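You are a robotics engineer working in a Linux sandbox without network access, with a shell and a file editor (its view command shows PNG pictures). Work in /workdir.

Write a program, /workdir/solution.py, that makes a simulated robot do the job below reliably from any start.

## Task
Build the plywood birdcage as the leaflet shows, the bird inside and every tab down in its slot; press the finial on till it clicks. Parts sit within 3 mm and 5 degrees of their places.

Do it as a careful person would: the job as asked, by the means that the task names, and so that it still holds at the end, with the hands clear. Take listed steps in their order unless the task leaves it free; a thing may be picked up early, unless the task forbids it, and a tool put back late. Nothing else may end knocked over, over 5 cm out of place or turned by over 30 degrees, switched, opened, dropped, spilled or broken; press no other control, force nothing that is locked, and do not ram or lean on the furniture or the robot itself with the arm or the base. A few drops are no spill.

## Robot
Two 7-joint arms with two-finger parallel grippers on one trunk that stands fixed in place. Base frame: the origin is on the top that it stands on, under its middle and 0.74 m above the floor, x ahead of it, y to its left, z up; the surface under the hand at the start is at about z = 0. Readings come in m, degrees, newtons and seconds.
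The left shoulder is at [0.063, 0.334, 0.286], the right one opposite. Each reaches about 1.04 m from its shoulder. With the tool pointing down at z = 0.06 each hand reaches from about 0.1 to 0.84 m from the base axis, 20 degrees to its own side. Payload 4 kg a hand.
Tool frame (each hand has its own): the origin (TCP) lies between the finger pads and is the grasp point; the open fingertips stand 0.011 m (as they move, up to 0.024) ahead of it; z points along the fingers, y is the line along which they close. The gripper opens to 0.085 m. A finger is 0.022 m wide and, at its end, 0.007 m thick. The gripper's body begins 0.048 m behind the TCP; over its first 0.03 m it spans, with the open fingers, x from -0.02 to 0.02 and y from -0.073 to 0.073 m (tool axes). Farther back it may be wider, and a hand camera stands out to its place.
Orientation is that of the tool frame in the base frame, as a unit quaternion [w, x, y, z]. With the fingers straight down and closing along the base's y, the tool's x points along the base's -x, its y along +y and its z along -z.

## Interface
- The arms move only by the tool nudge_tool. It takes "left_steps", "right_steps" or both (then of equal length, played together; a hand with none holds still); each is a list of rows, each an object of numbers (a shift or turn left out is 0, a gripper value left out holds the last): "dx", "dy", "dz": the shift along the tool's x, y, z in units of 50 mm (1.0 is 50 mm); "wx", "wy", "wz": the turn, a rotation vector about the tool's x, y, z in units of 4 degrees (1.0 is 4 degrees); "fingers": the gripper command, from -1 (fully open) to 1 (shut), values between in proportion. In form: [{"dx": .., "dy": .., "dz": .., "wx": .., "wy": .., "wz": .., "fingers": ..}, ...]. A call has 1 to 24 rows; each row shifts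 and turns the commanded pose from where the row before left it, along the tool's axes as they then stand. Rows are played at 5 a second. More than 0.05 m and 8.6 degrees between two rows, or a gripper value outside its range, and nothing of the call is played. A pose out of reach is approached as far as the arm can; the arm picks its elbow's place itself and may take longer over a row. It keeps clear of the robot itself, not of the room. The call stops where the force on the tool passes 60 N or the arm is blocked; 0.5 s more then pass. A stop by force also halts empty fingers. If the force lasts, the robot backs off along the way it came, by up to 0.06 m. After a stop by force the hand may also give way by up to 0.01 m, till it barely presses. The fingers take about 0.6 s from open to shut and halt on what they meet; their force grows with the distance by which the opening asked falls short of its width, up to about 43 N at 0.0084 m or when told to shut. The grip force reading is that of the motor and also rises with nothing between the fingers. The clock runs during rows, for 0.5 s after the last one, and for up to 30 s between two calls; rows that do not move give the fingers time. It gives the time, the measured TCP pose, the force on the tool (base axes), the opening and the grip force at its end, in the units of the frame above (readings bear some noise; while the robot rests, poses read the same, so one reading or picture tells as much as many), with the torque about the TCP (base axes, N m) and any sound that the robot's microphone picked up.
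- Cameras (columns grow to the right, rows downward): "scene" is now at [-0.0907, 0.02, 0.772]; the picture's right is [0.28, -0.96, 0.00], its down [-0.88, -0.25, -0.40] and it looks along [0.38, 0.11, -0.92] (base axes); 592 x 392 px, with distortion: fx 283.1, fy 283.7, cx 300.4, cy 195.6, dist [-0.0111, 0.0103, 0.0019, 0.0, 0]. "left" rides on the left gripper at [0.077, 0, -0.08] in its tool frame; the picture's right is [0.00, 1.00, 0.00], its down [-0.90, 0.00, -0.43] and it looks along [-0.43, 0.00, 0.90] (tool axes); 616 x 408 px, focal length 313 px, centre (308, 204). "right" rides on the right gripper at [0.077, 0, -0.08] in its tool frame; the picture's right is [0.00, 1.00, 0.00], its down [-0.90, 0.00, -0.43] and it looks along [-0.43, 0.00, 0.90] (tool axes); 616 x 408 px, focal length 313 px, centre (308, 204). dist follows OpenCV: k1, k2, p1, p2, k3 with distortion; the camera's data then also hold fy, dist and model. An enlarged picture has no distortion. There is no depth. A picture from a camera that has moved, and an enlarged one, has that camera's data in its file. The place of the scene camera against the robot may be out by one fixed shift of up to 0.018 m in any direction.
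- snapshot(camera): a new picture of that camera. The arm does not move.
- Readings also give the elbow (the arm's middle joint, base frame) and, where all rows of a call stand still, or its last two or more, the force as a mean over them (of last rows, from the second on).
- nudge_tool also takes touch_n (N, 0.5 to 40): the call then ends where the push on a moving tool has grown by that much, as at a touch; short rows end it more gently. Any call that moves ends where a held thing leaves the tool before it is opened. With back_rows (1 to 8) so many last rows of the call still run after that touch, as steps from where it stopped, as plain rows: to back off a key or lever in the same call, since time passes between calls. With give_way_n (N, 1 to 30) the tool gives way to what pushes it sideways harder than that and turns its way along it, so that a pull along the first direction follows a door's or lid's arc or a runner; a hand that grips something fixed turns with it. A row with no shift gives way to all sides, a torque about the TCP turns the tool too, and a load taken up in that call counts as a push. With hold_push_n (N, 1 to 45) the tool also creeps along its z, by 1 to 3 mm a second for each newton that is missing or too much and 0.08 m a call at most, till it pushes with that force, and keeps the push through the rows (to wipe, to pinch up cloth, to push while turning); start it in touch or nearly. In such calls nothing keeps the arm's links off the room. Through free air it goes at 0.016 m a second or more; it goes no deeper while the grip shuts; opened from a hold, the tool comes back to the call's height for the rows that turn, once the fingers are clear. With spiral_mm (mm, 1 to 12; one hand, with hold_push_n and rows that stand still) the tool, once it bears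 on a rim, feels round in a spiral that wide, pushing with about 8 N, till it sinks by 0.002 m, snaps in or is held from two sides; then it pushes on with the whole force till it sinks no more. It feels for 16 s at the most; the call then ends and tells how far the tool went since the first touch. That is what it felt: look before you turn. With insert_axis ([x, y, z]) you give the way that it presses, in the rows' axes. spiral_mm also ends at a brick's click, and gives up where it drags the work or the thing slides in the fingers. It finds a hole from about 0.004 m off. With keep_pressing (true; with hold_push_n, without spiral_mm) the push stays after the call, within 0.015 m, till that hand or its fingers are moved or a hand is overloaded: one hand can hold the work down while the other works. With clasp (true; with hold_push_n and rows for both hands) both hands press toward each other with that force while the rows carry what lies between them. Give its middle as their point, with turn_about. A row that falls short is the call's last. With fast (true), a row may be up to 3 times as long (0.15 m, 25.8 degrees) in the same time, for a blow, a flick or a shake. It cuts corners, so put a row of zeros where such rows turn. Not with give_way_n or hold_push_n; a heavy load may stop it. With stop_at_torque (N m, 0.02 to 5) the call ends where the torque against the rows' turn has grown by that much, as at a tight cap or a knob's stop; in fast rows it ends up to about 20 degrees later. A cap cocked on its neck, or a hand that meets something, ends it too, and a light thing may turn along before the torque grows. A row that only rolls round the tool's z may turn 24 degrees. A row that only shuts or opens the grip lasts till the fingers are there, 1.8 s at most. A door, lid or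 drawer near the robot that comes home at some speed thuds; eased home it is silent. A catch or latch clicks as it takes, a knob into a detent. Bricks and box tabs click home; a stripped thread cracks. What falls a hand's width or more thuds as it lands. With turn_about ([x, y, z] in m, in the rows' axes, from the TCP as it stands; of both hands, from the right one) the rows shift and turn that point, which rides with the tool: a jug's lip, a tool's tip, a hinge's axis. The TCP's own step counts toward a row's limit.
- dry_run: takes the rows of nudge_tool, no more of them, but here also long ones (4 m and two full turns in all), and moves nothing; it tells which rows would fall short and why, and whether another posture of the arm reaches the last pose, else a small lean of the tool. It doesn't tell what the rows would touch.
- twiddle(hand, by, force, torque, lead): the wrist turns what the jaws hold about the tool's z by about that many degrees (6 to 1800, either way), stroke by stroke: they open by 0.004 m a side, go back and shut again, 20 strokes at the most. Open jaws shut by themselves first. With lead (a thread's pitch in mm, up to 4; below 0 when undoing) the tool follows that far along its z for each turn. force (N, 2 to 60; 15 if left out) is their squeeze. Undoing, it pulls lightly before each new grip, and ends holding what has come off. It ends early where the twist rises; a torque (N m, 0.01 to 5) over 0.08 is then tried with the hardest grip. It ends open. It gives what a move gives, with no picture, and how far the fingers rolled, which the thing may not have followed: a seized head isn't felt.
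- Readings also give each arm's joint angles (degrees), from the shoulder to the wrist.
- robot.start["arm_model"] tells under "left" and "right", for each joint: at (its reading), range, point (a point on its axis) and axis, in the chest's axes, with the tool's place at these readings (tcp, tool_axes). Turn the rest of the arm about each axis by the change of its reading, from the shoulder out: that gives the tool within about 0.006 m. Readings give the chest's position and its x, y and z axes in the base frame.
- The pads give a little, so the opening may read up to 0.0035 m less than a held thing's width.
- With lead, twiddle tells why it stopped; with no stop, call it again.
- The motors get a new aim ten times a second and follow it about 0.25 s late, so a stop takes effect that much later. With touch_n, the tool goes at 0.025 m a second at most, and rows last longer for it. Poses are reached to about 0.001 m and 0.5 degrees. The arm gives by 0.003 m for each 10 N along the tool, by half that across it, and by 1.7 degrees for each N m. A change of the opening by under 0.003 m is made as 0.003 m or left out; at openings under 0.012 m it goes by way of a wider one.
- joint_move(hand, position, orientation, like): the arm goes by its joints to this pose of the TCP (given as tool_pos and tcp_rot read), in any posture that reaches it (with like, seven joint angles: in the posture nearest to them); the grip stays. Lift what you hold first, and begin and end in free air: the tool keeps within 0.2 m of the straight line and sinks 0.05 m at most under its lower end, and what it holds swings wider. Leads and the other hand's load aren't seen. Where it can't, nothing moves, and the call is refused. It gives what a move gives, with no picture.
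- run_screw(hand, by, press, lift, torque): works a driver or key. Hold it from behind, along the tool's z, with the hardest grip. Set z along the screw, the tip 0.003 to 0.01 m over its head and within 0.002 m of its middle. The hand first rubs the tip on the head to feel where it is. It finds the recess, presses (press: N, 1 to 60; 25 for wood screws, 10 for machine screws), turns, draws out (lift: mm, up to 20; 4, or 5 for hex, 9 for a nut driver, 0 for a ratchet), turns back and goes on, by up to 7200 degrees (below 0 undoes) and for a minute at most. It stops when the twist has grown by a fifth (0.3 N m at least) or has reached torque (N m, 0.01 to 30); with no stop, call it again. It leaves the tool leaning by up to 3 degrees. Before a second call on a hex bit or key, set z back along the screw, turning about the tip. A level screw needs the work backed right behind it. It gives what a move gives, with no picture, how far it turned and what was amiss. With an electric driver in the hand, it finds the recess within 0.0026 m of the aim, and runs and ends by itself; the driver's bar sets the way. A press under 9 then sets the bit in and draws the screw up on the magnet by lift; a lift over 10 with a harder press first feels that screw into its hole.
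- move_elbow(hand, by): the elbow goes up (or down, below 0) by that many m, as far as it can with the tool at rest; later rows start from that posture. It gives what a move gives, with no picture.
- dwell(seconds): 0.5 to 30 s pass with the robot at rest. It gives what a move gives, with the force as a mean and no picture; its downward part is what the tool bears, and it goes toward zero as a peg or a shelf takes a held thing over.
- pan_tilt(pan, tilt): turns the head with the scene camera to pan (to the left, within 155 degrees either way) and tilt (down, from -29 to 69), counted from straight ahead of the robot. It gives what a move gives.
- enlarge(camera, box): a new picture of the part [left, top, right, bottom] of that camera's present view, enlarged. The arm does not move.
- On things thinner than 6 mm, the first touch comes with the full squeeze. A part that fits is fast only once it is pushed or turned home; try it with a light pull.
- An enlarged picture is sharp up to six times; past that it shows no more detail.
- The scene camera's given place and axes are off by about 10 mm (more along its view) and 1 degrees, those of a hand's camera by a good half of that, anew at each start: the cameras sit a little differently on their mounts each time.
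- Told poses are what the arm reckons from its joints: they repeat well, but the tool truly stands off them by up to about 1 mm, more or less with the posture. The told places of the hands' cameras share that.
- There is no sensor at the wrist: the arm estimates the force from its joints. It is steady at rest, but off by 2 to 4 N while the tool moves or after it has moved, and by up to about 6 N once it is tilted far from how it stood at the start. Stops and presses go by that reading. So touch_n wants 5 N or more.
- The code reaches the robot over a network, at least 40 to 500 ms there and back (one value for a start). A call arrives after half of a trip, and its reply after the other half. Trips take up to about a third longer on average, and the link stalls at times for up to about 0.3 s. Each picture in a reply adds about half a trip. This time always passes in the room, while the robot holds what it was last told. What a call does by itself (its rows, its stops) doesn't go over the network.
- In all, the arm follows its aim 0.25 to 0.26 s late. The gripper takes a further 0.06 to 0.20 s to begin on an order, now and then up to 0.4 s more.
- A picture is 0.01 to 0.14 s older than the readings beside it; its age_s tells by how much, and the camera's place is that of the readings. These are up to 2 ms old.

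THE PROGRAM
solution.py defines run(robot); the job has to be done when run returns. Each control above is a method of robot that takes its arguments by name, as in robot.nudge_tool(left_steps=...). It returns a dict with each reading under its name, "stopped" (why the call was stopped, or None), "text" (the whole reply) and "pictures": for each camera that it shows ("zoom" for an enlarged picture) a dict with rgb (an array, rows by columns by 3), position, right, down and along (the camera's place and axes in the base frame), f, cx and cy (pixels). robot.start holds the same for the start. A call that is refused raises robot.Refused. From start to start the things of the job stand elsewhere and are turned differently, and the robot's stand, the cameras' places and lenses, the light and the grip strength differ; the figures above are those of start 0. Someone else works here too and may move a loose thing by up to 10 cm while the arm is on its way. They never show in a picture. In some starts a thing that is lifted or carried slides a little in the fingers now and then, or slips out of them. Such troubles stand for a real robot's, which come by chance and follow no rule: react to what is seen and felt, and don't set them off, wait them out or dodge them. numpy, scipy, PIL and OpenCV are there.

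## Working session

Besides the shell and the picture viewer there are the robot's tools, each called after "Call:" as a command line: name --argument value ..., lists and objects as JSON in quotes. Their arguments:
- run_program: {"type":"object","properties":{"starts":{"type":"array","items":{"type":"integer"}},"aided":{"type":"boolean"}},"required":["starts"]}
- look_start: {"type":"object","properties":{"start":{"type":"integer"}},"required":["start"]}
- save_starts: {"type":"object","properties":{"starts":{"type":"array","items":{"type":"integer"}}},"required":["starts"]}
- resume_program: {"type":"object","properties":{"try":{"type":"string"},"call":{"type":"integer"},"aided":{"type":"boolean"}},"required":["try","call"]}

Start 0 reads:
clock: 0.0
left_tool_pos: [0.433, 0.4157, 0.3121]
left_tcp_rot: [0.0, 0.0, 1.0, 0.0]
left_contact_force: [0.0, 0.0, 0.0]
left_moment: [0.0, 0.0, 0.0]
left_finger_gap: 0.0851
left_finger_force: 0.1
left_joint angles: [39.0, 18.0, 69.8, 95.2, -17.2, 78.9, -146.7]
left_elbow: [0.171, 0.2518, 0.6841]
right_tool_pos: [0.3745, -0.0316, 0.3431]
right_tcp_rot: [0.0, 0.0, 1.0, 0.0]
right_contact_force: [0.0, 0.0, 0.0]
right_moment: [0.0, 0.0, 0.0]
right_finger_gap: 0.0851
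right_finger_force: 0.1
right_joint angles: [43.9, 16.7, 0.8, 79.9, -0.3, 83.4, 137.0]
right_elbow: [0.151, -0.25, 0.689]
chest position: [0.0002, 0.0, 0.2859]
chest axes: [[1.0, 0.0, 0.0], [0.0, 1.0, 0.0], [0.0, 0.0, 1.0]]
head pan, tilt: [16.1, 66.4]
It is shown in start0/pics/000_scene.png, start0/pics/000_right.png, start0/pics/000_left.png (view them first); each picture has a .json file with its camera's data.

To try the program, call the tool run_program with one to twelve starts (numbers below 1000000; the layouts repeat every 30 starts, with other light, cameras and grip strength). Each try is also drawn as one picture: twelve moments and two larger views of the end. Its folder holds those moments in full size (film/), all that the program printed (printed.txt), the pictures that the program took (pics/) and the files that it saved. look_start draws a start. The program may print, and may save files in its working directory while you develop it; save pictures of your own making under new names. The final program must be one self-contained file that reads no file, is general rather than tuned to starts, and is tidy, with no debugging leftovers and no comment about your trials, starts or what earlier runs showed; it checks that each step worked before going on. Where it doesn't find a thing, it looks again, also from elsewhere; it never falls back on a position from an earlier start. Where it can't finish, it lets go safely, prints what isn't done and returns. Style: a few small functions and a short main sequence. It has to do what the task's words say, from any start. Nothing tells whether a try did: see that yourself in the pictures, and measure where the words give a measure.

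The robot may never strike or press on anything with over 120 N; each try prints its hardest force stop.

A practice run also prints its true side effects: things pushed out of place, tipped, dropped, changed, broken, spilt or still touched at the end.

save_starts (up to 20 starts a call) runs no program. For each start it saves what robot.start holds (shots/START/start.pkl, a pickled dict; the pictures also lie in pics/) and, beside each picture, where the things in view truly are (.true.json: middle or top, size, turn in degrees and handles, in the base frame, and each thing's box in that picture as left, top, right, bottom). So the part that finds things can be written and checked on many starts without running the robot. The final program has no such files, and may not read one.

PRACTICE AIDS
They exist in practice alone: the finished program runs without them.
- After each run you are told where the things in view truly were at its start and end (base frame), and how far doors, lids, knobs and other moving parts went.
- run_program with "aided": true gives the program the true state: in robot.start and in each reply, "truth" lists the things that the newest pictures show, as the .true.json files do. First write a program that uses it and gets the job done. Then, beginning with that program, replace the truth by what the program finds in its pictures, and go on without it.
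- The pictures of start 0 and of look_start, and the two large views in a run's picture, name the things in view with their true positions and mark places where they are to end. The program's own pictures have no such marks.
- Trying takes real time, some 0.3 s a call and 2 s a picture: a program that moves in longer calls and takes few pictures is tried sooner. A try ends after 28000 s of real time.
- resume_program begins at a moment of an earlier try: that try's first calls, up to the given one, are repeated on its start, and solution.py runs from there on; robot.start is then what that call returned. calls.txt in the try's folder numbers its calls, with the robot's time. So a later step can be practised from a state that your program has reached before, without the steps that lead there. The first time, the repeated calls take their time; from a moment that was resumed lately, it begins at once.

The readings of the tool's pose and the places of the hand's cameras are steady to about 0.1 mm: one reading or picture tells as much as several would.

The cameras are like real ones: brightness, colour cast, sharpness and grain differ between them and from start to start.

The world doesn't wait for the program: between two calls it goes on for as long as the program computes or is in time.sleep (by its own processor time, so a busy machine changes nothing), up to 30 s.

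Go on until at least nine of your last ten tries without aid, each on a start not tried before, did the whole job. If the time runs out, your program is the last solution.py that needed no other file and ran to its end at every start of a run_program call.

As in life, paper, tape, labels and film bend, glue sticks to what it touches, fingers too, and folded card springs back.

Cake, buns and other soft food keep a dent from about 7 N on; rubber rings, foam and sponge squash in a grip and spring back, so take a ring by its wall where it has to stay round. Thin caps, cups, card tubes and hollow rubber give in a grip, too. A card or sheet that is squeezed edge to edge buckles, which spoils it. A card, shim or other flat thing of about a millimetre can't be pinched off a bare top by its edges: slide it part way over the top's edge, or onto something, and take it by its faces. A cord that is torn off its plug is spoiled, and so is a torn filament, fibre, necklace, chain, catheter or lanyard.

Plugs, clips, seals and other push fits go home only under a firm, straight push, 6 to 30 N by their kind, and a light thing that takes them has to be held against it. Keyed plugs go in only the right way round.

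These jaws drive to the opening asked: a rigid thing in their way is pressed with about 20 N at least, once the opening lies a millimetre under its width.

```bash
cd /workdir; ls -laR . | head -50; cat start0/pics/*.json; nproc; free -g; python3 -c "import cv2, scipy, numpy; print(cv2.__version__, scipy.__version__, numpy.__version__)"
```

```text
.:
total 16
drwxr-xr-x  4 agent agent 4096 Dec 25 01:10 .
drwxr-xr-x 22 root  root  4096 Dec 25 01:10 ..
drwxr-xr-x  2 agent agent 4096 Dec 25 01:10 pics
drwxr-xr-x  3 agent agent 4096 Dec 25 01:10 start0

./pics:
total 8
drwxr-xr-x 2 agent agent 4096 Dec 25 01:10 .
drwxr-xr-x 4 agent agent 4096 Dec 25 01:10 ..

./start0:
total 12
drwxr-xr-x 3 agent agent 4096 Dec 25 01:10 .
drwxr-xr-x 4 agent agent 4096 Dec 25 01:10 ..
drwxr-xr-x 2 agent agent 4096 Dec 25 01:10 pics

./start0/pics:
total 1092
drwxr-xr-x 2 agent agent   4096 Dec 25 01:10 .
drwxr-xr-x 3 agent agent   4096 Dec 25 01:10 ..
-rw-r--r-- 1 agent agent    195 Jan  1  1970 000_left.json
-rw-r--r-- 1 agent agent 333781 Jan  1  1970 000_left.png
-rw-r--r-- 1 agent agent    196 Jan  1  1970 000_right.json
-rw-r--r-- 1 agent agent 417859 Jan  1  1970 000_right.png
-rw-r--r-- 1 agent agent    267 Jan  1  1970 000_scene.json
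-rw-r--r-- 1 agent agent 339738 Jan  1  1970 000_scene.png
{"position": [0.3553, 0.415, 0.3918], "right": [-0.0002, 1.0, -0.001], "down": [0.9024, 0.0006, 0.4309], "along": [0.4309, -0.0008, -0.9024], "f": 312.8, "cx": 308.0, "cy": 204.0, "age_s": 0.036}{"position": [0.299, -0.032, 0.4225], "right": [-0.0014, 1.0, -0.0012], "down": [0.9029, 0.0018, 0.4299], "along": [0.4299, -0.0005, -0.9029], "f": 312.8, "cx": 308.0, "cy": 204.0, "age_s": 0.054}{"position": [-0.0907, 0.02, 0.772], "right": [0.2772, -0.9608, 0.0], "down": [-0.8806, -0.254, -0.4], "along": [0.3843, 0.1109, -0.9165], "f": 283.1, "cx": 300.4, "cy": 195.6, "fy": 283.7, "dist": [-0.0111, 0.0103, 0.0019, 0.0, 0], "model": "radial", "age_s": 0.036}2
               total        used        free      shared  buff/cache   available
Mem:               3           0           3           0           0           3
Swap:              0           0           0
4.12.0 1.16.1 2.3.5
```

View /workdir/start0/pics/000_scene.png

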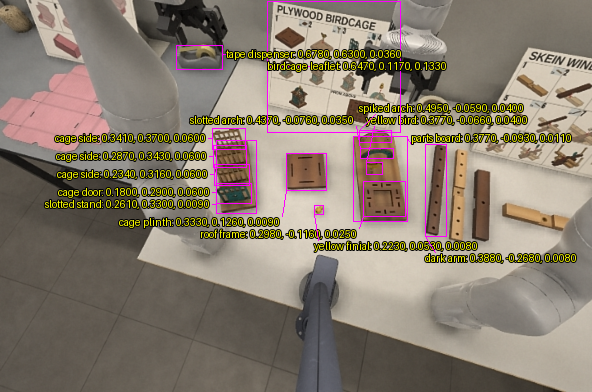

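View /workdir/start0/pics/000_right.png

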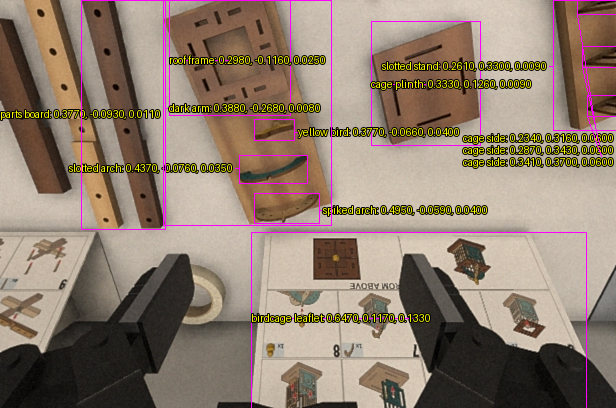

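View /workdir/start0/pics/000_left.png

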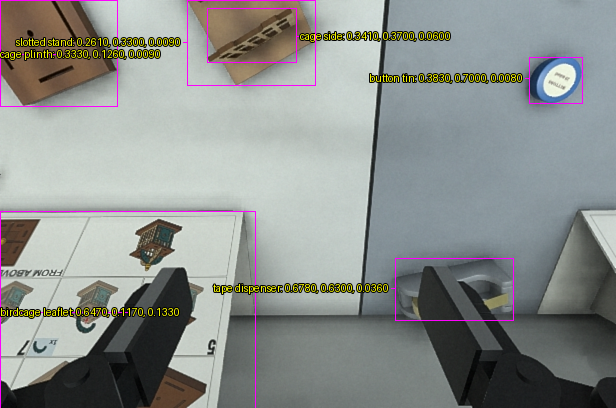

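Call:
save_starts --starts '[0,1,2,3,4,5,6,7,8,9,10,11,12,13,14,15,16,17,18,19]'

```text
shots/0: start.pkl, pics/000_scene.true.json, pics/000_right.true.json, pics/000_left.true.json
shots/1: start.pkl, pics/000_scene.true.json, pics/000_right.true.json, pics/000_left.true.json
shots/2: start.pkl, pics/000_scene.true.json, pics/000_right.true.json, pics/000_left.true.json
shots/3: start.pkl, pics/000_scene.true.json, pics/000_right.true.json, pics/000_left.true.json
shots/4: start.pkl, pics/000_scene.true.json, pics/000_right.true.json, pics/000_left.true.json
shots/5: start.pkl, pics/000_scene.true.json, pics/000_right.true.json, pics/000_left.true.json
shots/6: start.pkl, pics/000_scene.true.json, pics/000_right.true.json, pics/000_left.true.json
shots/7: start.pkl, pics/000_scene.true.json, pics/000_right.true.json, pics/000_left.true.json
shots/8: start.pkl, pics/000_scene.true.json, pics/000_right.true.json, pics/000_left.true.json
shots/9: start.pkl, pics/000_scene.true.json, pics/000_right.true.json, pics/000_left.true.json
shots/10: start.pkl, pics/000_scene.true.json, pics/000_right.true.json, pics/000_left.true.json
shots/11: start.pkl, pics/000_scene.true.json, pics/000_right.true.json, pics/000_left.true.json
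shots/12: start.pkl, pics/000_scene.true.json, pics/000_right.true.json, pics/000_left.true.json
shots/13: start.pkl, pics/000_scene.true.json, pics/000_right.true.json, pics/000_left.true.json
shots/14: start.pkl, pics/000_scene.true.json, pics/000_right.true.json, pics/000_left.true.json
shots/15: start.pkl, pics/000_scene.true.json, pics/000_right.true.json, pics/000_left.true.json
shots/16: start.pkl, pics/000_scene.true.json, pics/000_right.true.json, pics/000_left.true.json
shots/17: start.pkl, pics/000_scene.true.json, pics/000_right.true.json, pics/000_left.true.json
shots/18: start.pkl, pics/000_scene.true.json, pics/000_right.true.json, pics/000_left.true.json
shots/19: start.pkl, pics/000_scene.true.json, pics/000_right.true.json, pics/000_left.true.json
```

Call:
save_starts --starts '[20,21,22,23,24,25,26,27,28,29]'

```text
shots/20: start.pkl, pics/000_scene.true.json, pics/000_right.true.json, pics/000_left.true.json
shots/21: start.pkl, pics/000_scene.true.json, pics/000_right.true.json, pics/000_left.true.json
shots/22: start.pkl, pics/000_scene.true.json, pics/000_right.true.json, pics/000_left.true.json
shots/23: start.pkl, pics/000_scene.true.json, pics/000_right.true.json, pics/000_left.true.json
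shots/24: start.pkl, pics/000_scene.true.json, pics/000_right.true.json, pics/000_left.true.json
shots/25: start.pkl, pics/000_scene.true.json, pics/000_right.true.json, pics/000_left.true.json
shots/26: start.pkl, pics/000_scene.true.json, pics/000_right.true.json, pics/000_left.true.json
shots/27: start.pkl, pics/000_scene.true.json, pics/000_right.true.json, pics/000_left.true.json
shots/28: start.pkl, pics/000_scene.true.json, pics/000_right.true.json, pics/000_left.true.json
shots/29: start.pkl, pics/000_scene.true.json, pics/000_right.true.json, pics/000_left.true.json
```

Call:
look_start --start 1

```text
clock: 0.0
left_tool_pos: [0.425, 0.1774, 0.3297]
left_tcp_rot: [0.001, 0.0, 1.0, 0.0]
left_contact_force: [0.0, 0.0, 0.0]
left_moment: [0.0, 0.0, 0.0]
left_finger_gap: 0.0851
left_finger_force: 0.0
left_joint angles: [-2.1, 14.4, -31.9, 88.0, 7.7, 79.7, 149.6]
left_elbow: [0.1611, 0.3398, 0.6942]
right_tool_pos: [0.4255, -0.172, 0.3046]
right_tcp_rot: [-0.002, -0.001, 1.0, -0.001]
right_contact_force: [0.0, 0.0, 0.0]
right_moment: [0.0, 0.0, 0.0]
right_finger_gap: 0.0851
right_finger_force: 0.1
right_joint angles: [-9.9, 18.3, -44.8, 90.8, 13.1, 76.6, 143.5]
right_elbow: [0.1849, -0.359, 0.6869]
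chest position: [0.0, 0.0002, 0.2858]
chest axes: [[1.0, 0.0, 0.0], [0.0, 1.0, 0.0], [0.0, 0.0, 1.0]]
head pan, tilt: [-14.7, 64.9]
pictures: runs/003_start1/pics/000_scene.png, runs/003_start1/pics/000_right.png, runs/003_start1/pics/000_left.png
```

```bash
cd /workdir; cat shots/0/pics/000_scene.true.json | python3 -m json.tool --compact | head -c 6000; echo; python3 -c "
import pickle
s=pickle.load(open('shots/0/start.pkl','rb'))
for k,v in s.items():
    if k=='pictures':
        for c,p in v.items(): print(c,{a:(b if a!='rgb' else b.shape) for a,b in p.items()})
    else: print(k,':',v)
"
```

```text
{"time_s":0.0,"things":[{"name":"cage plinth","centre":[0.333,0.126,0.009],"size":[0.116,0.116,0.018],"yaw":-162.0,"tilt":0,"foot_top_z":[0.0,0.018],"box":[286,153,326,190]},{"name":"cage door","centre":[0.18,0.29,0.06],"size":[0.078,0.004,0.11],"yaw":-63.0,"tilt":0,"foot_top_z":[0.005,0.115],"box":[216,183,251,203]},{"name":"cage side","centre":[0.234,0.316,0.06],"size":[0.078,0.004,0.11],"yaw":-63.0,"tilt":0,"foot_top_z":[0.005,0.115],"box":[214,164,249,185]},{"name":"cage side","centre":[0.287,0.343,0.06],"size":[0.078,0.004,0.11],"yaw":-63.0,"tilt":0,"foot_top_z":[0.005,0.115],"box":[213,145,246,167]},{"name":"cage side","centre":[0.341,0.37,0.06],"size":[0.078,0.004,0.11],"yaw":-63.0,"tilt":0,"foot_top_z":[0.005,0.115],"box":[212,128,245,149]},{"name":"yellow bird","centre":[0.377,-0.066,0.04],"size":[0.048,0.012,0.069],"yaw":-74.0,"tilt":0,"foot_top_z":[0.005,0.074],"box":[366,162,382,174]},{"name":"roof frame","centre":[0.298,-0.116,0.025],"size":[0.108,0.108,0.006],"yaw":-74.0,"tilt":0,"foot_top_z":[0.022,0.028],"box":[363,181,405,216]},{"name":"slotted arch","centre":[0.437,-0.076,0.035],"size":[0.1,0.004,0.053],"yaw":-74.0,"tilt":0,"foot_top_z":[0.009,0.062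],"box":[360,148,393,158]},{"name":"spiked arch","centre":[0.495,-0.059,0.04],"size":[0.1,0.004,0.062],"yaw":-74.0,"tilt":0,"foot_top_z":[0.009,0.071],"box":[359,130,391,142]},{"name":"yellow finial","centre":[0.223,0.053,0.008],"size":[0.018,0.018,0.028],"yaw":25.0,"tilt":102,"foot_top_z":[-0.006,0.022],"box":[314,205,323,214]},{"name":"parts board","centre":[0.377,-0.093,0.011],"size":[0.13,0.285,0.022],"yaw":-74.0,"tilt":0,"foot_top_z":[0.0,0.022],"box":[353,136,407,221]},{"name":"slotted stand","centre":[0.261,0.33,0.009],"size":[0.1,0.23,0.018],"yaw":-63.0,"tilt":0,"foot_top_z":[0.0,0.018],"box":[216,140,256,213]},{"name":"birdcage leaflet","centre":[0.647,0.117,0.133],"size":[0.42,0.193,0.265],"yaw":-90.0,"tilt":0,"foot_top_z":[0.0,0.265],"box":[267,1,400,132]},{"name":"dark arm","centre":[0.388,-0.268,0.008],"size":[0.3,0.03,0.016],"yaw":0.0,"tilt":0,"foot_top_z":[0.0,0.016],"box":[425,144,446,236]},{"name":"button tin","centre":[0.383,0.7,0.008],"size":[0.048,0.048,0.016],"yaw":-110.0,"tilt":0,"foot_top_z":[0.0,0.017]},{"name":"tape dispenser","centre":[0.678,0.63,0.036],"size":[0.15,0.058,0.072],"yaw":-76.0,"tilt":0,"foot_top_z":[0.0,0.072],"box":[176,45,222,69]}]}

stopped : None
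text : clock: 0.0
left_tool_pos: [0.433, 0.4157, 0.3121]
left_tcp_rot: [0.0, 0.0, 1.0, 0.0]
left_contact_force: [0.0, 0.0, 0.0]
left_moment: [0.0, 0.0, 0.0]
left_finger_gap: 0.0851
left_finger_force: 0.1
left_joint angles: [39.0, 18.0, 69.8, 95.2, -17.2, 78.9, -146.7]
left_elbow: [0.171, 0.2518, 0.6841]
right_tool_pos: [0.3745, -0.0316, 0.3431]
right_tcp_rot: [0.0, 0.0, 1.0, 0.0]
right_contact_force: [0.0, 0.0, 0.0]
right_moment: [0.0, 0.0, 0.0]
right_finger_gap: 0.0851
right_finger_force: 0.1
right_joint angles: [43.9, 16.7, 0.8, 79.9, -0.3, 83.4, 137.0]
right_elbow: [0.151, -0.25, 0.689]
chest position: [0.0002, 0.0, 0.2859]
chest axes: [[1.0, 0.0, 0.0], [0.0, 1.0, 0.0], [0.0, 0.0, 1.0]]
head pan, tilt: [16.1, 66.4]
clock : 0.0
left_tool_pos : [0.433, 0.4157, 0.3121]
left_tcp_rot : [0.0, 0.0, 1.0, 0.0]
left_contact_force : [0.0, 0.0, 0.0]
left_moment : [0.0, 0.0, 0.0]
left_finger_gap : 0.0851
left_finger_force : 0.1
left_joint angles : [39.0, 18.0, 69.8, 95.2, -17.2, 78.9, -146.7]
left_elbow : [0.171, 0.2518, 0.6841]
right_tool_pos : [0.3745, -0.0316, 0.3431]
right_tcp_rot : [0.0, 0.0, 1.0, 0.0]
right_contact_force : [0.0, 0.0, 0.0]
right_moment : [0.0, 0.0, 0.0]
right_finger_gap : 0.0851
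right_finger_force : 0.1
right_joint angles : [43.9, 16.7, 0.8, 79.9, -0.3, 83.4, 137.0]
right_elbow : [0.151, -0.25, 0.689]
chest position : [0.0002, 0.0, 0.2859]
chest axes : [[1.0, 0.0, 0.0], [0.0, 1.0, 0.0], [0.0, 0.0, 1.0]]
head pan, tilt : [16.1, 66.4]
scene {'position': array([-0.0907,  0.02  ,  0.772 ]), 'right': array([ 0.2772, -0.9608,  0.    ]), 'down': array([-0.8806, -0.254 , -0.4   ]), 'along': array([ 0.3843,  0.1109, -0.9165]), 'f': 283.1, 'cx': 300.4, 'cy': 195.6, 'fy': 283.7, 'dist': array([-0.0111,  0.0103,  0.0019,  0.    ,  0.    ]), 'model': 'radial', 'age_s': 0.036, 'rgb': (392, 592, 3)}
right {'position': array([ 0.299 , -0.032 ,  0.4225]), 'right': array([-0.0014,  1.    , -0.0012]), 'down': array([0.9029, 0.0018, 0.4299]), 'along': array([ 4.299e-01, -5.000e-04, -9.029e-01]), 'f': 312.8, 'cx': 308.0, 'cy': 204.0, 'age_s': 0.054, 'rgb': (408, 616, 3)}
left {'position': array([0.3553, 0.415 , 0.3918]), 'right': array([-2.e-04,  1.e+00, -1.e-03]), 'down': array([9.024e-01, 6.000e-04, 4.309e-01]), 'along': array([ 4.309e-01, -8.000e-04, -9.024e-01]), 'f': 312.8, 'cx': 308.0, 'cy': 204.0, 'age_s': 0.036, 'rgb': (408, 616, 3)}
arm_model : {'left': {'at': [38.96, 17.99, 69.76, 95.19, -17.17, 78.89, -146.72], 'range': [[-175.0, 175.0], [-126.0, 126.0], [-175.0, 175.0], [2.0, 145.0], [-175.0, 175.0], [-117.0, 117.0], [-175.0, 175.0]], 'point': [[0.06, 0.33, -0.1283], [0.0634, 0.3342, 0.0], [0.1179, 0.2983, 0.2001], [0.1715, 0.2521, 0.3984], [0.3455, 0.359, 0.3564], [0.4326, 0.4159, 0.3361], [0.4327, 0.4158, 0.1686]], 'axis': [[0.0, 0.0, -1.0], [0.6288, 0.7776, 0.0], [0.2401, -0.1942, 0.9511], [-0.4764, 0.8301, 0.2897], [0.8206, 0.5381, -0.1924], [-0.5484, 0.8362, 0.0001], [0.0003, 0.0003, -1.0]], 'slides': [False, False, False, False, False, False, False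], 'tcp': [0.4327, 0.4158, 0.0266], 'tool_axes': [[-1.0, 0.0005, -0.0003], [0.0005, 1.0, 0.0003], [0.0003, 0.0003, -1.0]]}, 'right': {'at': [43.88, 16.74, 0.83, 79.87, -0.27, 83.4, 136.99], 'range': [[-175.0, 175.0], [-126.0, 126.0], [-175.0, 175.0], [2.0, 145.0], [-175.0, 175.0], [-117.0, 117.0], [-175.0, 175.0]], 'point': [[0.06, -0.33, -0.1283], [0.0637, -0.3339, 0.0], [0.1118, -0.2965, 0.2015], [0.1511, -0.2498, 0.4029], [0.2981, -0.1038, 0.3789], [0.3748, -0.0318, 0.3667], [0.3747, -0.0317, 0.1993]], 'axis': [[0.0, 0.0, 1.0], [-0.6932, 0.7208, 0.0], [-0.2076, -0.1996, -0.9576], [-0.683, 0.7304, -0.0042], [-0.7259, -0.6782, 0.115], [-0.6826, 0.7308, 0.0005], [0.0004, -0.0003, 1.0]], 'slides': [False, False, False, False, False, False, False], 'tcp': [0.3746, -0.0316, 0.0572], 'tool_axes': [[-1.0, -0.0008, 0.0004], [-0.0008, 1.0, 0.0003], [-0.0004, 0.0003, -1.0]]}}
```

View /workdir/runs/003_start1/pics/000_scene.png

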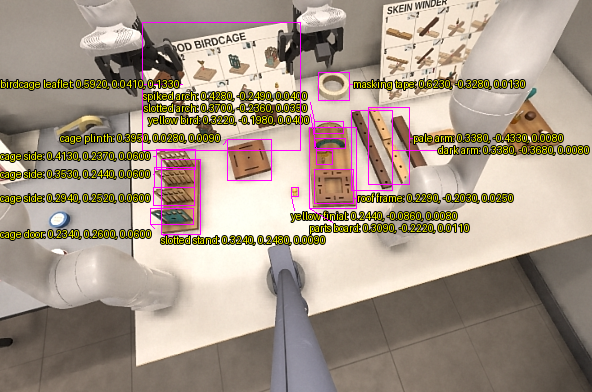

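```bash
cd /workdir; cat > tab.py <<'E'
import json,pickle
for s in range(30):
    T=json.load(open(f'shots/{s}/pics/000_scene.true.json'))['things']
    st=pickle.load(open(f'shots/{s}/start.pkl','rb'))
    o=[]
    for t in T:
        n=t['name']
        if n in('cage plinth','slotted stand','parts board','yellow finial','birdcage leaflet'):
            o.append(f"{n.split()[-1][:5]} {t['centre'][0]:.3f},{t['centre'][1]:.3f},{t['yaw']:.0f}"+(f",t{t['tilt']}" if t['tilt'] else ''))
    print(s,' | '.join(o))
E
python3 tab.py
python3 - <<'E'
import cv2,numpy as np,pickle
ims=[pickle.load(open(f'/workdir/shots/{s}/start.pkl','rb'))['pictures']['scene']['rgb'] for s in range(30)]
for k in range(2):
    m=np.vstack([np.hstack(ims[k*15+r*3:k*15+r*3+3]) for r in range(5)])
    cv2.imwrite(f'/workdir/pics/m{k}.png',m[...,::-1])
E
```

```text
0 plint 0.333,0.126,-162 | finia 0.223,0.053,25,t102 | board 0.377,-0.093,-74 | stand 0.261,0.330,-63 | leafl 0.647,0.117,-90
1 plint 0.395,0.028,3 | finia 0.244,-0.086,122,t102 | board 0.309,-0.222,-103 | leafl 0.592,0.041,-89 | stand 0.324,0.248,-98
2 plint 0.249,0.085,-171 | finia 0.496,-0.203,108,t102 | stand 0.337,0.281,-98 | leafl 0.621,0.073,-84 | board 0.291,-0.090,-88
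3 plint 0.268,0.013,155 | finia 0.461,-0.059,-44,t102 | leafl 0.595,-0.029,-90 | board 0.231,-0.198,-86 | stand 0.244,0.240,-109
4 plint 0.356,0.060,131 | finia 0.473,0.001,49,t102 | leafl 0.644,0.065,-92 | board 0.360,-0.147,-84 | stand 0.362,0.280,-65
5 plint 0.304,0.067,-48 | finia 0.156,0.004,49,t102 | leafl 0.553,0.067,-99 | board 0.247,-0.140,-77 | stand 0.263,0.248,-77
6 plint 0.320,0.083,-18 | finia 0.435,0.122,76,t102 | leafl 0.619,0.168,-97 | stand 0.254,0.275,-95 | board 0.381,-0.161,-94
7 plint 0.369,0.125,70 | finia 0.221,0.055,162,t102 | stand 0.305,0.284,-85 | board 0.321,-0.134,-111 | leafl 0.627,0.096,-92
8 plint 0.308,0.079,82 | finia 0.527,-0.227,61,t102 | leafl 0.521,0.022,-89 | stand 0.237,0.235,-93 | board 0.243,-0.134,-66
9 plint 0.237,0.022,40 | finia 0.443,-0.287,-158,t103 | leafl 0.541,-0.020,-95 | board 0.249,-0.182,-84 | stand 0.278,0.240,-115
10 plint 0.213,0.035,90 | finia 0.424,0.027,25,t102 | leafl 0.591,0.042,-89 | stand 0.343,0.209,-109 | board 0.250,-0.196,-80
11 plint 0.327,0.020,155 | finia 0.381,-0.145,142,t90 | leafl 0.576,-0.020,-89 | stand 0.327,0.180,-90 | board 0.288,-0.159,-94
12 plint 0.214,0.048,133 | finia 0.373,-0.277,29,t102 | board 0.371,-0.169,-94 | leafl 0.641,0.021,-88 | stand 0.336,0.247,-113
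13 plint 0.299,0.201,100 | finia 0.360,-0.187,38,t103 | board 0.329,0.000,-86 | leafl 0.591,0.134,-90 | stand 0.283,0.356,-89
14 plint 0.325,0.030,-37 | finia 0.389,-0.283,21,t102 | leafl 0.596,0.036,-90 | board 0.327,-0.163,-85 | stand 0.313,0.201,-90
15 plint 0.427,0.049,-134 | finia 0.313,0.096,-25,t103 | leafl 0.625,0.010,-89 | stand 0.317,0.249,-77 | board 0.322,-0.128,-95
16 plint 0.351,0.020,79 | finia 0.462,-0.012,96,t102 | board 0.330,-0.174,-76 | stand 0.404,0.239,-68 | leafl 0.644,0.110,-90
17 plint 0.323,-0.008,84 | finia 0.417,-0.312,-37,t103 | board 0.378,-0.185,-80 | leafl 0.651,0.007,-90 | stand 0.340,0.174,-82
18 plint 0.304,0.039,-148 | finia 0.321,-0.261,102,t102 | leafl 0.579,0.043,-92 | board 0.315,-0.168,-91 | stand 0.286,0.224,-80
19 plint 0.231,0.068,-162 | finia 0.345,-0.233,-55,t103 | board 0.311,-0.120,-91 | leafl 0.597,0.067,-90 | stand 0.295,0.295,-64
20 plint 0.423,-0.023,34 | finia 0.514,-0.266,-5,t102 | leafl 0.647,0.017,-90 | board 0.283,-0.207,-95 | stand 0.307,0.240,-126
21 plint 0.308,-0.003,-95 | finia 0.338,-0.295,165,t102 | board 0.331,-0.179,-83 | leafl 0.597,0.017,-90 | stand 0.230,0.205,-108
22 plint 0.218,0.045,108 | finia 0.502,0.043,59,t102 | leafl 0.630,0.005,-90 | stand 0.362,0.235,-76 | board 0.328,-0.174,-76
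23 plint 0.204,0.121,16 | finia 0.416,-0.221,168,t102 | leafl 0.610,0.012,-87 | stand 0.339,0.283,-102 | board 0.253,-0.086,-74
24 plint 0.356,0.004,22 | finia 0.357,-0.109,-117,t102 | leafl 0.596,0.143,-91 | board 0.344,-0.190,-84 | stand 0.318,0.176,-94
25 plint 0.222,0.029,-102 | finia 0.463,0.023,29,t102 | leafl 0.599,-0.007,-89 | stand 0.260,0.212,-100 | board 0.270,-0.153,-94
26 plint 0.229,0.058,-36 | finia 0.428,0.044,62,t102 | stand 0.353,0.213,-91 | leafl 0.592,0.045,-91 | board 0.253,-0.115,-92
27 plint 0.282,-0.003,23 | finia 0.169,-0.154,45,t102 | board 0.340,-0.170,-87 | leafl 0.600,0.010,-89 | stand 0.266,0.241,-99
28 plint 0.207,0.057,125 | finia 0.461,-0.034,171,t103 | stand 0.345,0.258,-67 | board 0.361,-0.127,-90 | leafl 0.626,0.028,-93
29 plint 0.334,0.015,169 | finia 0.174,-0.070,-65,t102 | stand 0.288,0.210,-100 | board 0.338,-0.210,-85 | leafl 0.597,0.017,-90
```

View /workdir/pics/m0.png

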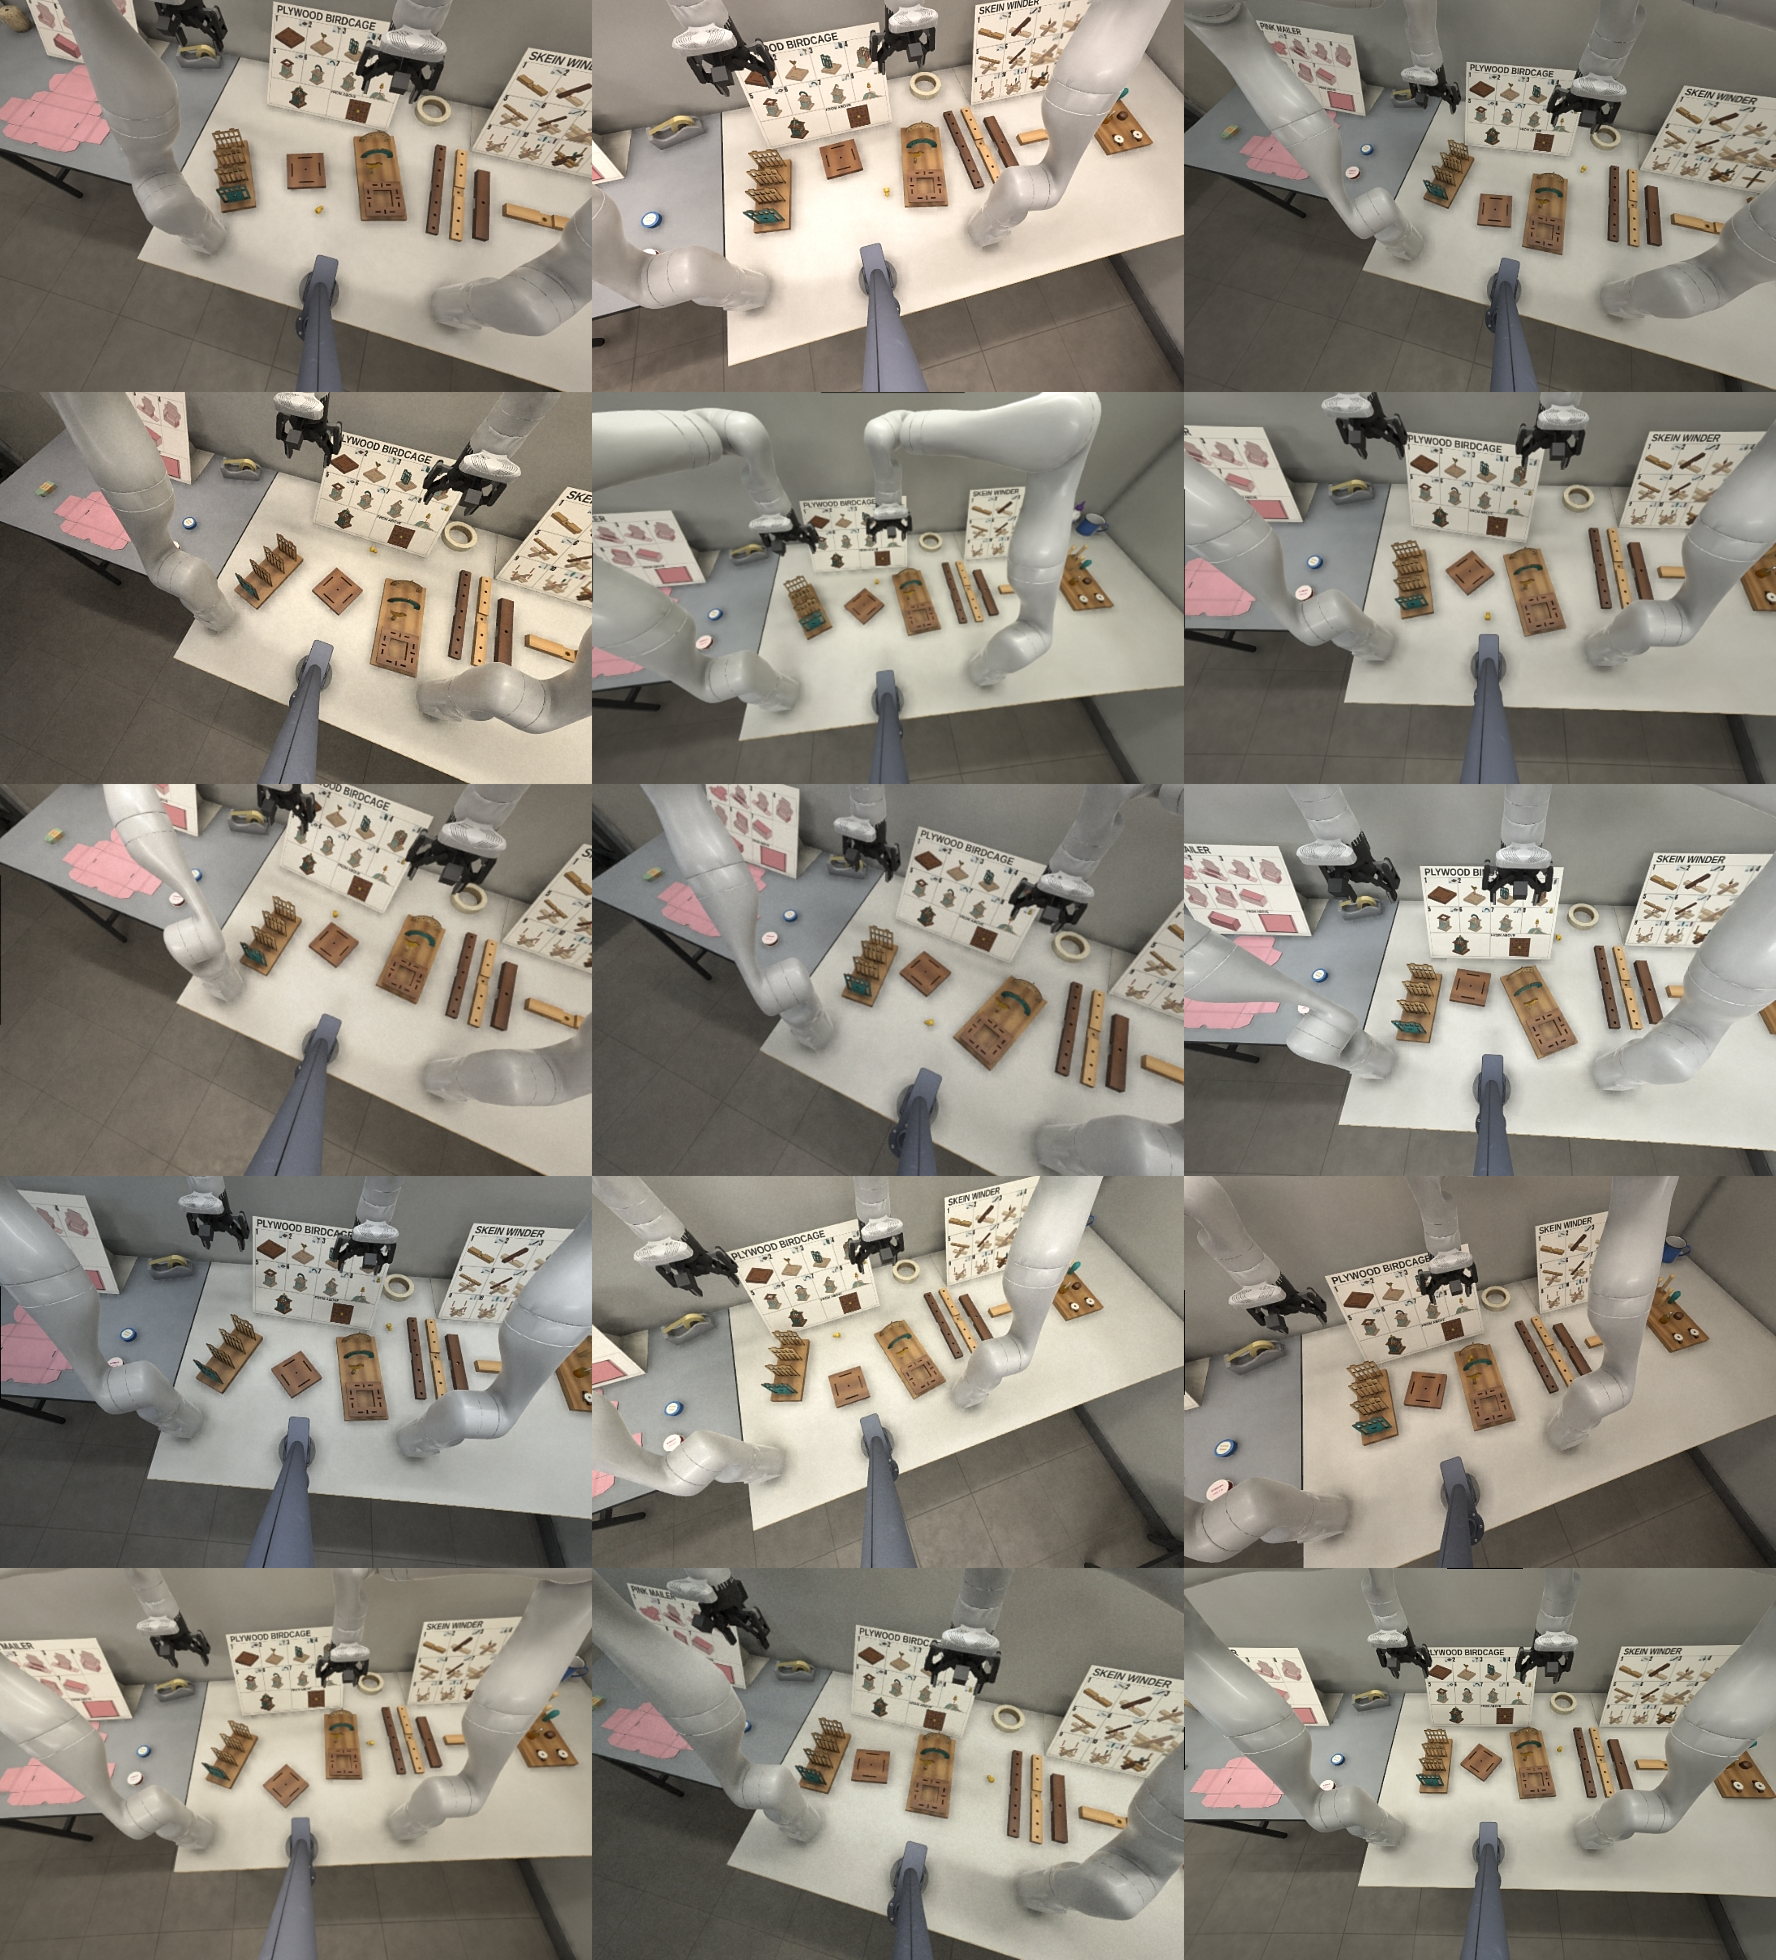

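```bash
cd /workdir; mkdir -p dev; cat > dev/mot.py <<'E'
import numpy as np, cv2, pickle
from scipy.spatial.transform import Rotation as Rot

def quat2R(q): return Rot.from_quat([q[1],q[2],q[3],q[0]]).as_matrix()
def R2quat(R):
    q=Rot.from_matrix(R).as_quat(); return [q[3],q[0],q[1],q[2]]
def Rz(d): return Rot.from_euler('z',d,degrees=True).as_matrix()
def Ry(d): return Rot.from_euler('y',d,degrees=True).as_matrix()
def Rx(d): return Rot.from_euler('x',d,degrees=True).as_matrix()
DOWN=np.diag([-1.,1,-1])
class Bot:
    def __init__(s,robot):
        s.r=robot; s.last=robot.start; s.n=0
    def pose(s,h): return np.array(s.last[h+'_tool_pos']),quat2R(s.last[h+'_tcp_rot'])
    def rows(s,h,p1,R1,step=0.045,ang=8.0,fingers=None,n=None):
        p0,R0=s.pose(h)
        rv=Rot.from_matrix(R0.T@R1).as_rotvec()
        n=n or max(1,int(np.ceil(max(np.linalg.norm(p1-p0)/step,np.degrees(np.linalg.norm(rv))/ang))))
        out=[]
        for i in range(n):
            R=R0@Rot.from_rotvec(rv*i/n).as_matrix()
            d=R.T@(p1-p0)/n/0.05; w=np.degrees(rv)/n/4
            row=dict(dx=d[0],dy=d[1],dz=d[2],wx=w[0],wy=w[1],wz=w[2])
            if fingers is not None: row['fingers']=fingers
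            out.append({k:float(v) for k,v in row.items()})
        return out
    def move(s,h,p,R,step=0.045,fingers=None,**kw):
        p=np.array(p,float)
        rows=s.rows(h,p,R,step,fingers=fingers)
        for i in range(0,len(rows),24):
            s.last=s.r.nudge_tool(**{h+'_steps':rows[i:i+24]},**kw)
            if s.last['stopped']: print('STOP',s.last['stopped']); break
        q,Q=s.pose(h)
        print(h,'err mm',np.round((q-p)*1000,2),'deg',np.round(np.degrees(Rot.from_matrix(Q@R.T).as_rotvec()),2),'F',s.last[h+'_contact_force'],'J',s.last[h+'_joint angles'],list(s.last.get('pictures',{})))
        return s.last
E
cat > dev/ex1.py <<'E'
def save(name,pic):
    cv2.imwrite(name+'.png',pic['rgb'][...,::-1]); pickle.dump(pic,open(name+'.pkl','wb'))
def run(robot):
    b=Bot(robot)
    b.move('right',[0.35,-0.35,0.35],DOWN)
    print(b.last['text'])
    r=robot.enlarge(camera='scene',box=[262,0,405,135]); save('leaf',r['pictures']['zoom']); print(r['text'])
    print({k:v for k,v in r['pictures']['zoom'].items() if k!='rgb'}, r['pictures']['zoom']['rgb'].shape)
    # hand camera facing the leaflet
    R=Ry(-35)@DOWN
    b.move('left',[0.40,0.117,0.26],R)
    r=robot.snapshot(camera='left'); save('l0',r['pictures']['left'])
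    for i,box in enumerate([[80,0,310,152],[305,0,535,152],[80,110,310,262],[305,110,535,262]]):
        r=robot.enlarge(camera='left',box=box); save(f'l{i+1}',r['pictures']['zoom'])
E
cat dev/mot.py dev/ex1.py > solution.py
```

```text
(no output)
```

Call:
run_program --starts '[0]' --aided true

```text
start 0: the program ran to its end; ended at 9 s after 8 calls; force stops 0; side effects: none; picture: runs/004_start0/film.png
truly, at the start (base frame, m): cage plinth middle [0.333, 0.126, 0.009], turned -162.0 degrees; cage door middle [0.18, 0.29, 0.06], turned -63.0 degrees; cage side middle [0.234, 0.316, 0.06], turned -63.0 degrees; cage side middle [0.287, 0.343, 0.06], turned -63.0 degrees; cage side middle [0.341, 0.37, 0.06], turned -63.0 degrees; yellow bird middle [0.377, -0.066, 0.04], turned -74.0 degrees; roof frame middle [0.298, -0.116, 0.025], turned -74.0 degrees; slotted arch middle [0.437, -0.076, 0.035], turned -74.0 degrees; spiked arch middle [0.495, -0.059, 0.04], turned -74.0 degrees; yellow finial middle [0.223, 0.053, 0.008], turned 25.0 degrees; parts board middle [0.377, -0.093, 0.011], turned -74.0 degrees; slotted stand middle [0.261, 0.33, 0.009], turned -63.0 degrees; birdcage leaflet middle [0.647, 0.117, 0.133], turned -90.0 degrees; dark arm middle [0.388, -0.268, 0.008], turned 0.0 degrees; button tin middle [0.383, 0.7, 0.008], turned -110.0 degrees; tape dispenser middle [0.678, 0.63, 0.036], turned -76.0 degrees
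truly, at the end (base frame, m): cage plinth middle [0.333, 0.126, 0.009], turned -162.0 degrees; cage door middle [0.18, 0.29, 0.06], turned -63.0 degrees; cage side middle [0.234, 0.316, 0.06], turned -63.0 degrees; cage side middle [0.287, 0.343, 0.06], turned -63.0 degrees; cage side middle [0.341, 0.37, 0.06], turned -63.0 degrees; yellow bird middle [0.377, -0.066, 0.04], turned -74.0 degrees; roof frame middle [0.298, -0.116, 0.025], turned -74.0 degrees; slotted arch middle [0.437, -0.076, 0.035], turned -74.0 degrees; spiked arch middle [0.495, -0.059, 0.04], turned -74.0 degrees; yellow finial middle [0.223, 0.053, 0.008], turned 25.0 degrees; birdcage leaflet middle [0.647, 0.117, 0.133], turned -90.0 degrees; parts board middle [0.377, -0.093, 0.011], turned -74.0 degrees; cross foot middle [0.368, -0.398, 0.01], turned 0.0 degrees; pale arm middle [0.388, -0.333, 0.008], turned 0.0 degrees; dark arm middle [0.388, -0.268, 0.008], turned 0.0 degrees; slotted stand middle [0.261, 0.33, 0.009], turned -63.0 degrees
right err mm [-0.2  0.   0.1] deg [0.11 0.   0.11] F [0.1, -1.0, 1.1] J [61.3, -8.5, 57.6, 102.6, 7.2, 82.0, 175.2] []
clock: 3.3
left_tool_pos: [0.433, 0.4157, 0.3121]
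left_tcp_rot: [0.0, 0.0, 1.0, 0.0]
left_contact_force: [-0.4, 0.1, -0.1]
left_moment: [-0.01, -0.06, 0.01]
left_finger_gap: 0.0851
left_finger_force: 0.2
left_joint angles: [39.0, 18.0, 69.8, 95.2, -17.2, 78.9, -146.7]
left_elbow: [0.171, 0.2518, 0.6841]
right_tool_pos: [0.3498, -0.35, 0.3501]
right_tcp_rot: [0.0, -0.001, 1.0, 0.001]
right_contact_force: [0.1, -1.0, 1.1]
right_moment: [0.09, -0.08, 0.08]
right_finger_gap: 0.0851
right_finger_force: 0.1
right_joint angles: [61.3, -8.5, 57.6, 102.6, 7.2, 82.0, 175.2]
right_elbow: [0.0399, -0.384, 0.703]
right joints allow a turn about the tool's z of: [350.0, -60.0]
chest position: [0.0002, 0.0, 0.2859]
chest axes: [[1.0, 0.0, 0.0], [0.0, 1.0, 0.0], [0.0, 0.0, 1.0]]
head pan, tilt: [16.1, 66.4]
2.88 times; it has an f, cx and cy of its own
{'position': array([-0.0907,  0.02  ,  0.772 ]), 'right': array([ 0.2772, -0.9608,  0.    ]), 'down': array([-0.8806, -0.254 , -0.4   ]), 'along': array([ 0.3843,  0.1109, -0.9165]), 'f': 816.7, 'cx': 199.9, 'cy': 567.1, 'age_s': 0.025} (393, 592, 3)
left err mm [-0.5 -0.4 -0.1] deg [ 0.22 -0.17  0.07] F [-1.0, 0.8, 0.3] J [124.2, 37.6, 109.1, 126.8, -39.8, 36.7, -175.7] []
```

```bash
cd /workdir; ls -R runs/004_start0 | head -60; cat runs/004_start0/calls.txt
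```

```text
runs/004_start0:
calls.txt
film
film.png
l0.pkl
l0.png
l1.pkl
l1.png
l2.pkl
l2.png
l3.pkl
l3.png
l4.pkl
l4.png
leaf.pkl
leaf.png
pics
printed.txt
solution.py

runs/004_start0/film:
00_0s.png
01_0s.png
02_0s.png
03_8s.png
04_8s.png
05_8s.png
06_8s.png
07_8s.png
08_8s.png
09_9s.png
10_9s.png
11_9s.png

runs/004_start0/pics:
000_left.json
000_left.png
000_right.json
000_right.png
000_scene.json
000_scene.png
002_zoom.json
002_zoom.png
005_left.json
005_left.png
006_zoom.json
006_zoom.png
007_zoom.json
007_zoom.png
008_zoom.json
008_zoom.png
009_zoom.json
009_zoom.png
1 3.3 s nudge_tool
2 3.4 s enlarge
3 7.8 s nudge_tool
4 7.9 s snapshot
5 8.1 s enlarge
6 8.2 s enlarge
7 8.4 s enlarge
8 8.6 s enlarge
```

View /workdir/runs/004_start0/film.png

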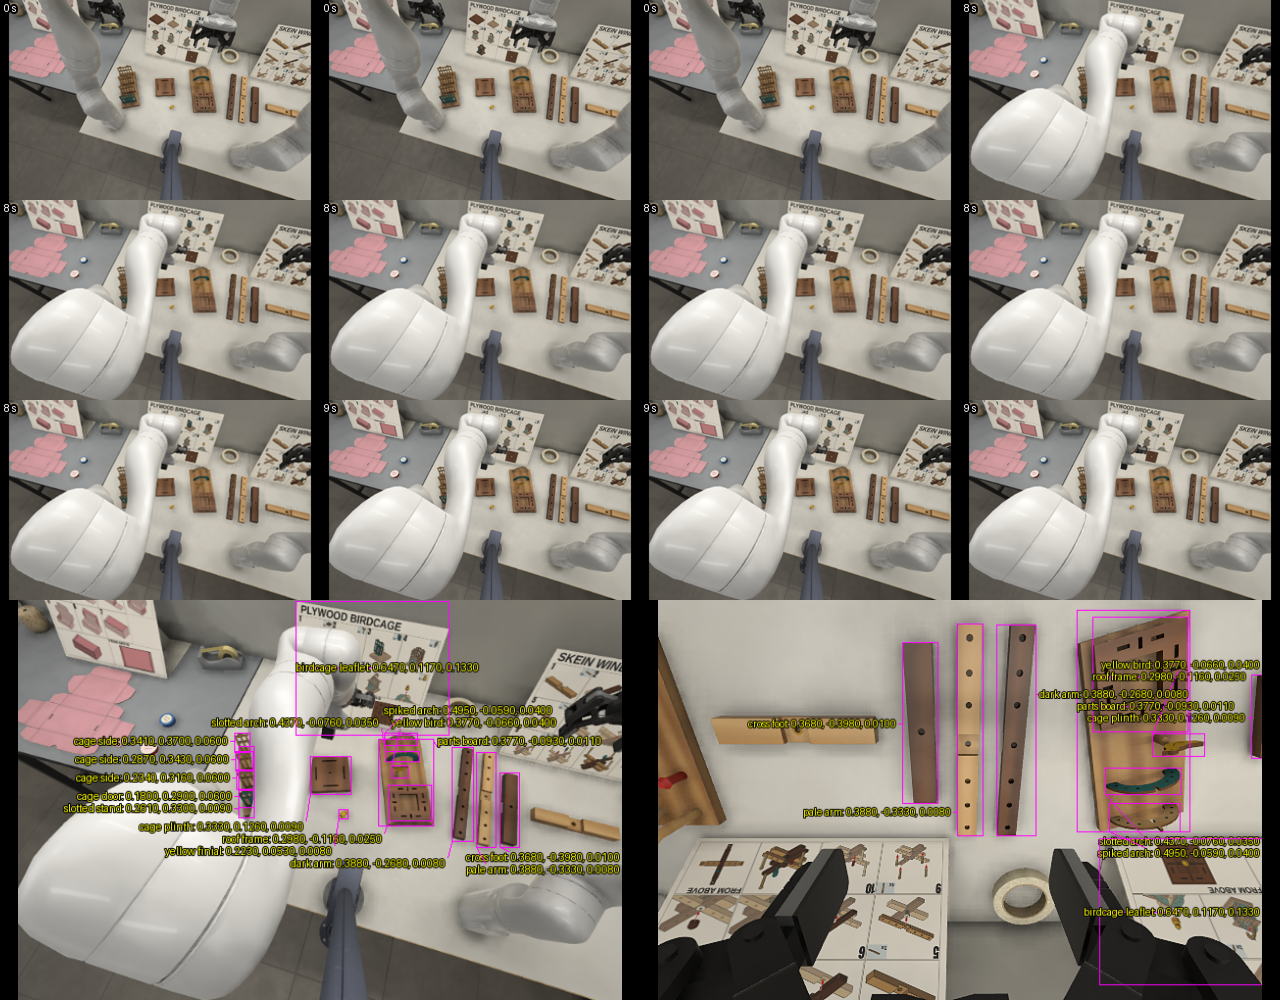

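```bash
cd /workdir/runs/004_start0; python3 -c "
import cv2,numpy as np
L=[cv2.imread(f'l{i}.png') for i in range(5)]
print([l.shape for l in L])
m=np.vstack([np.hstack(L[1:3]),np.hstack(L[3:5])])[::-1,::-1]
cv2.imwrite('/workdir/pics/a.png',cv2.resize(m,None,fx=1.4,fy=1.4,interpolation=cv2.INTER_CUBIC))
cv2.imwrite('/workdir/pics/b.png',cv2.resize(cv2.imread('leaf.png'),None,fx=2,fy=2,interpolation=cv2.INTER_CUBIC))
"
```

```text
[(408, 616, 3), (408, 616, 3), (408, 616, 3), (408, 616, 3), (408, 616, 3)]
```

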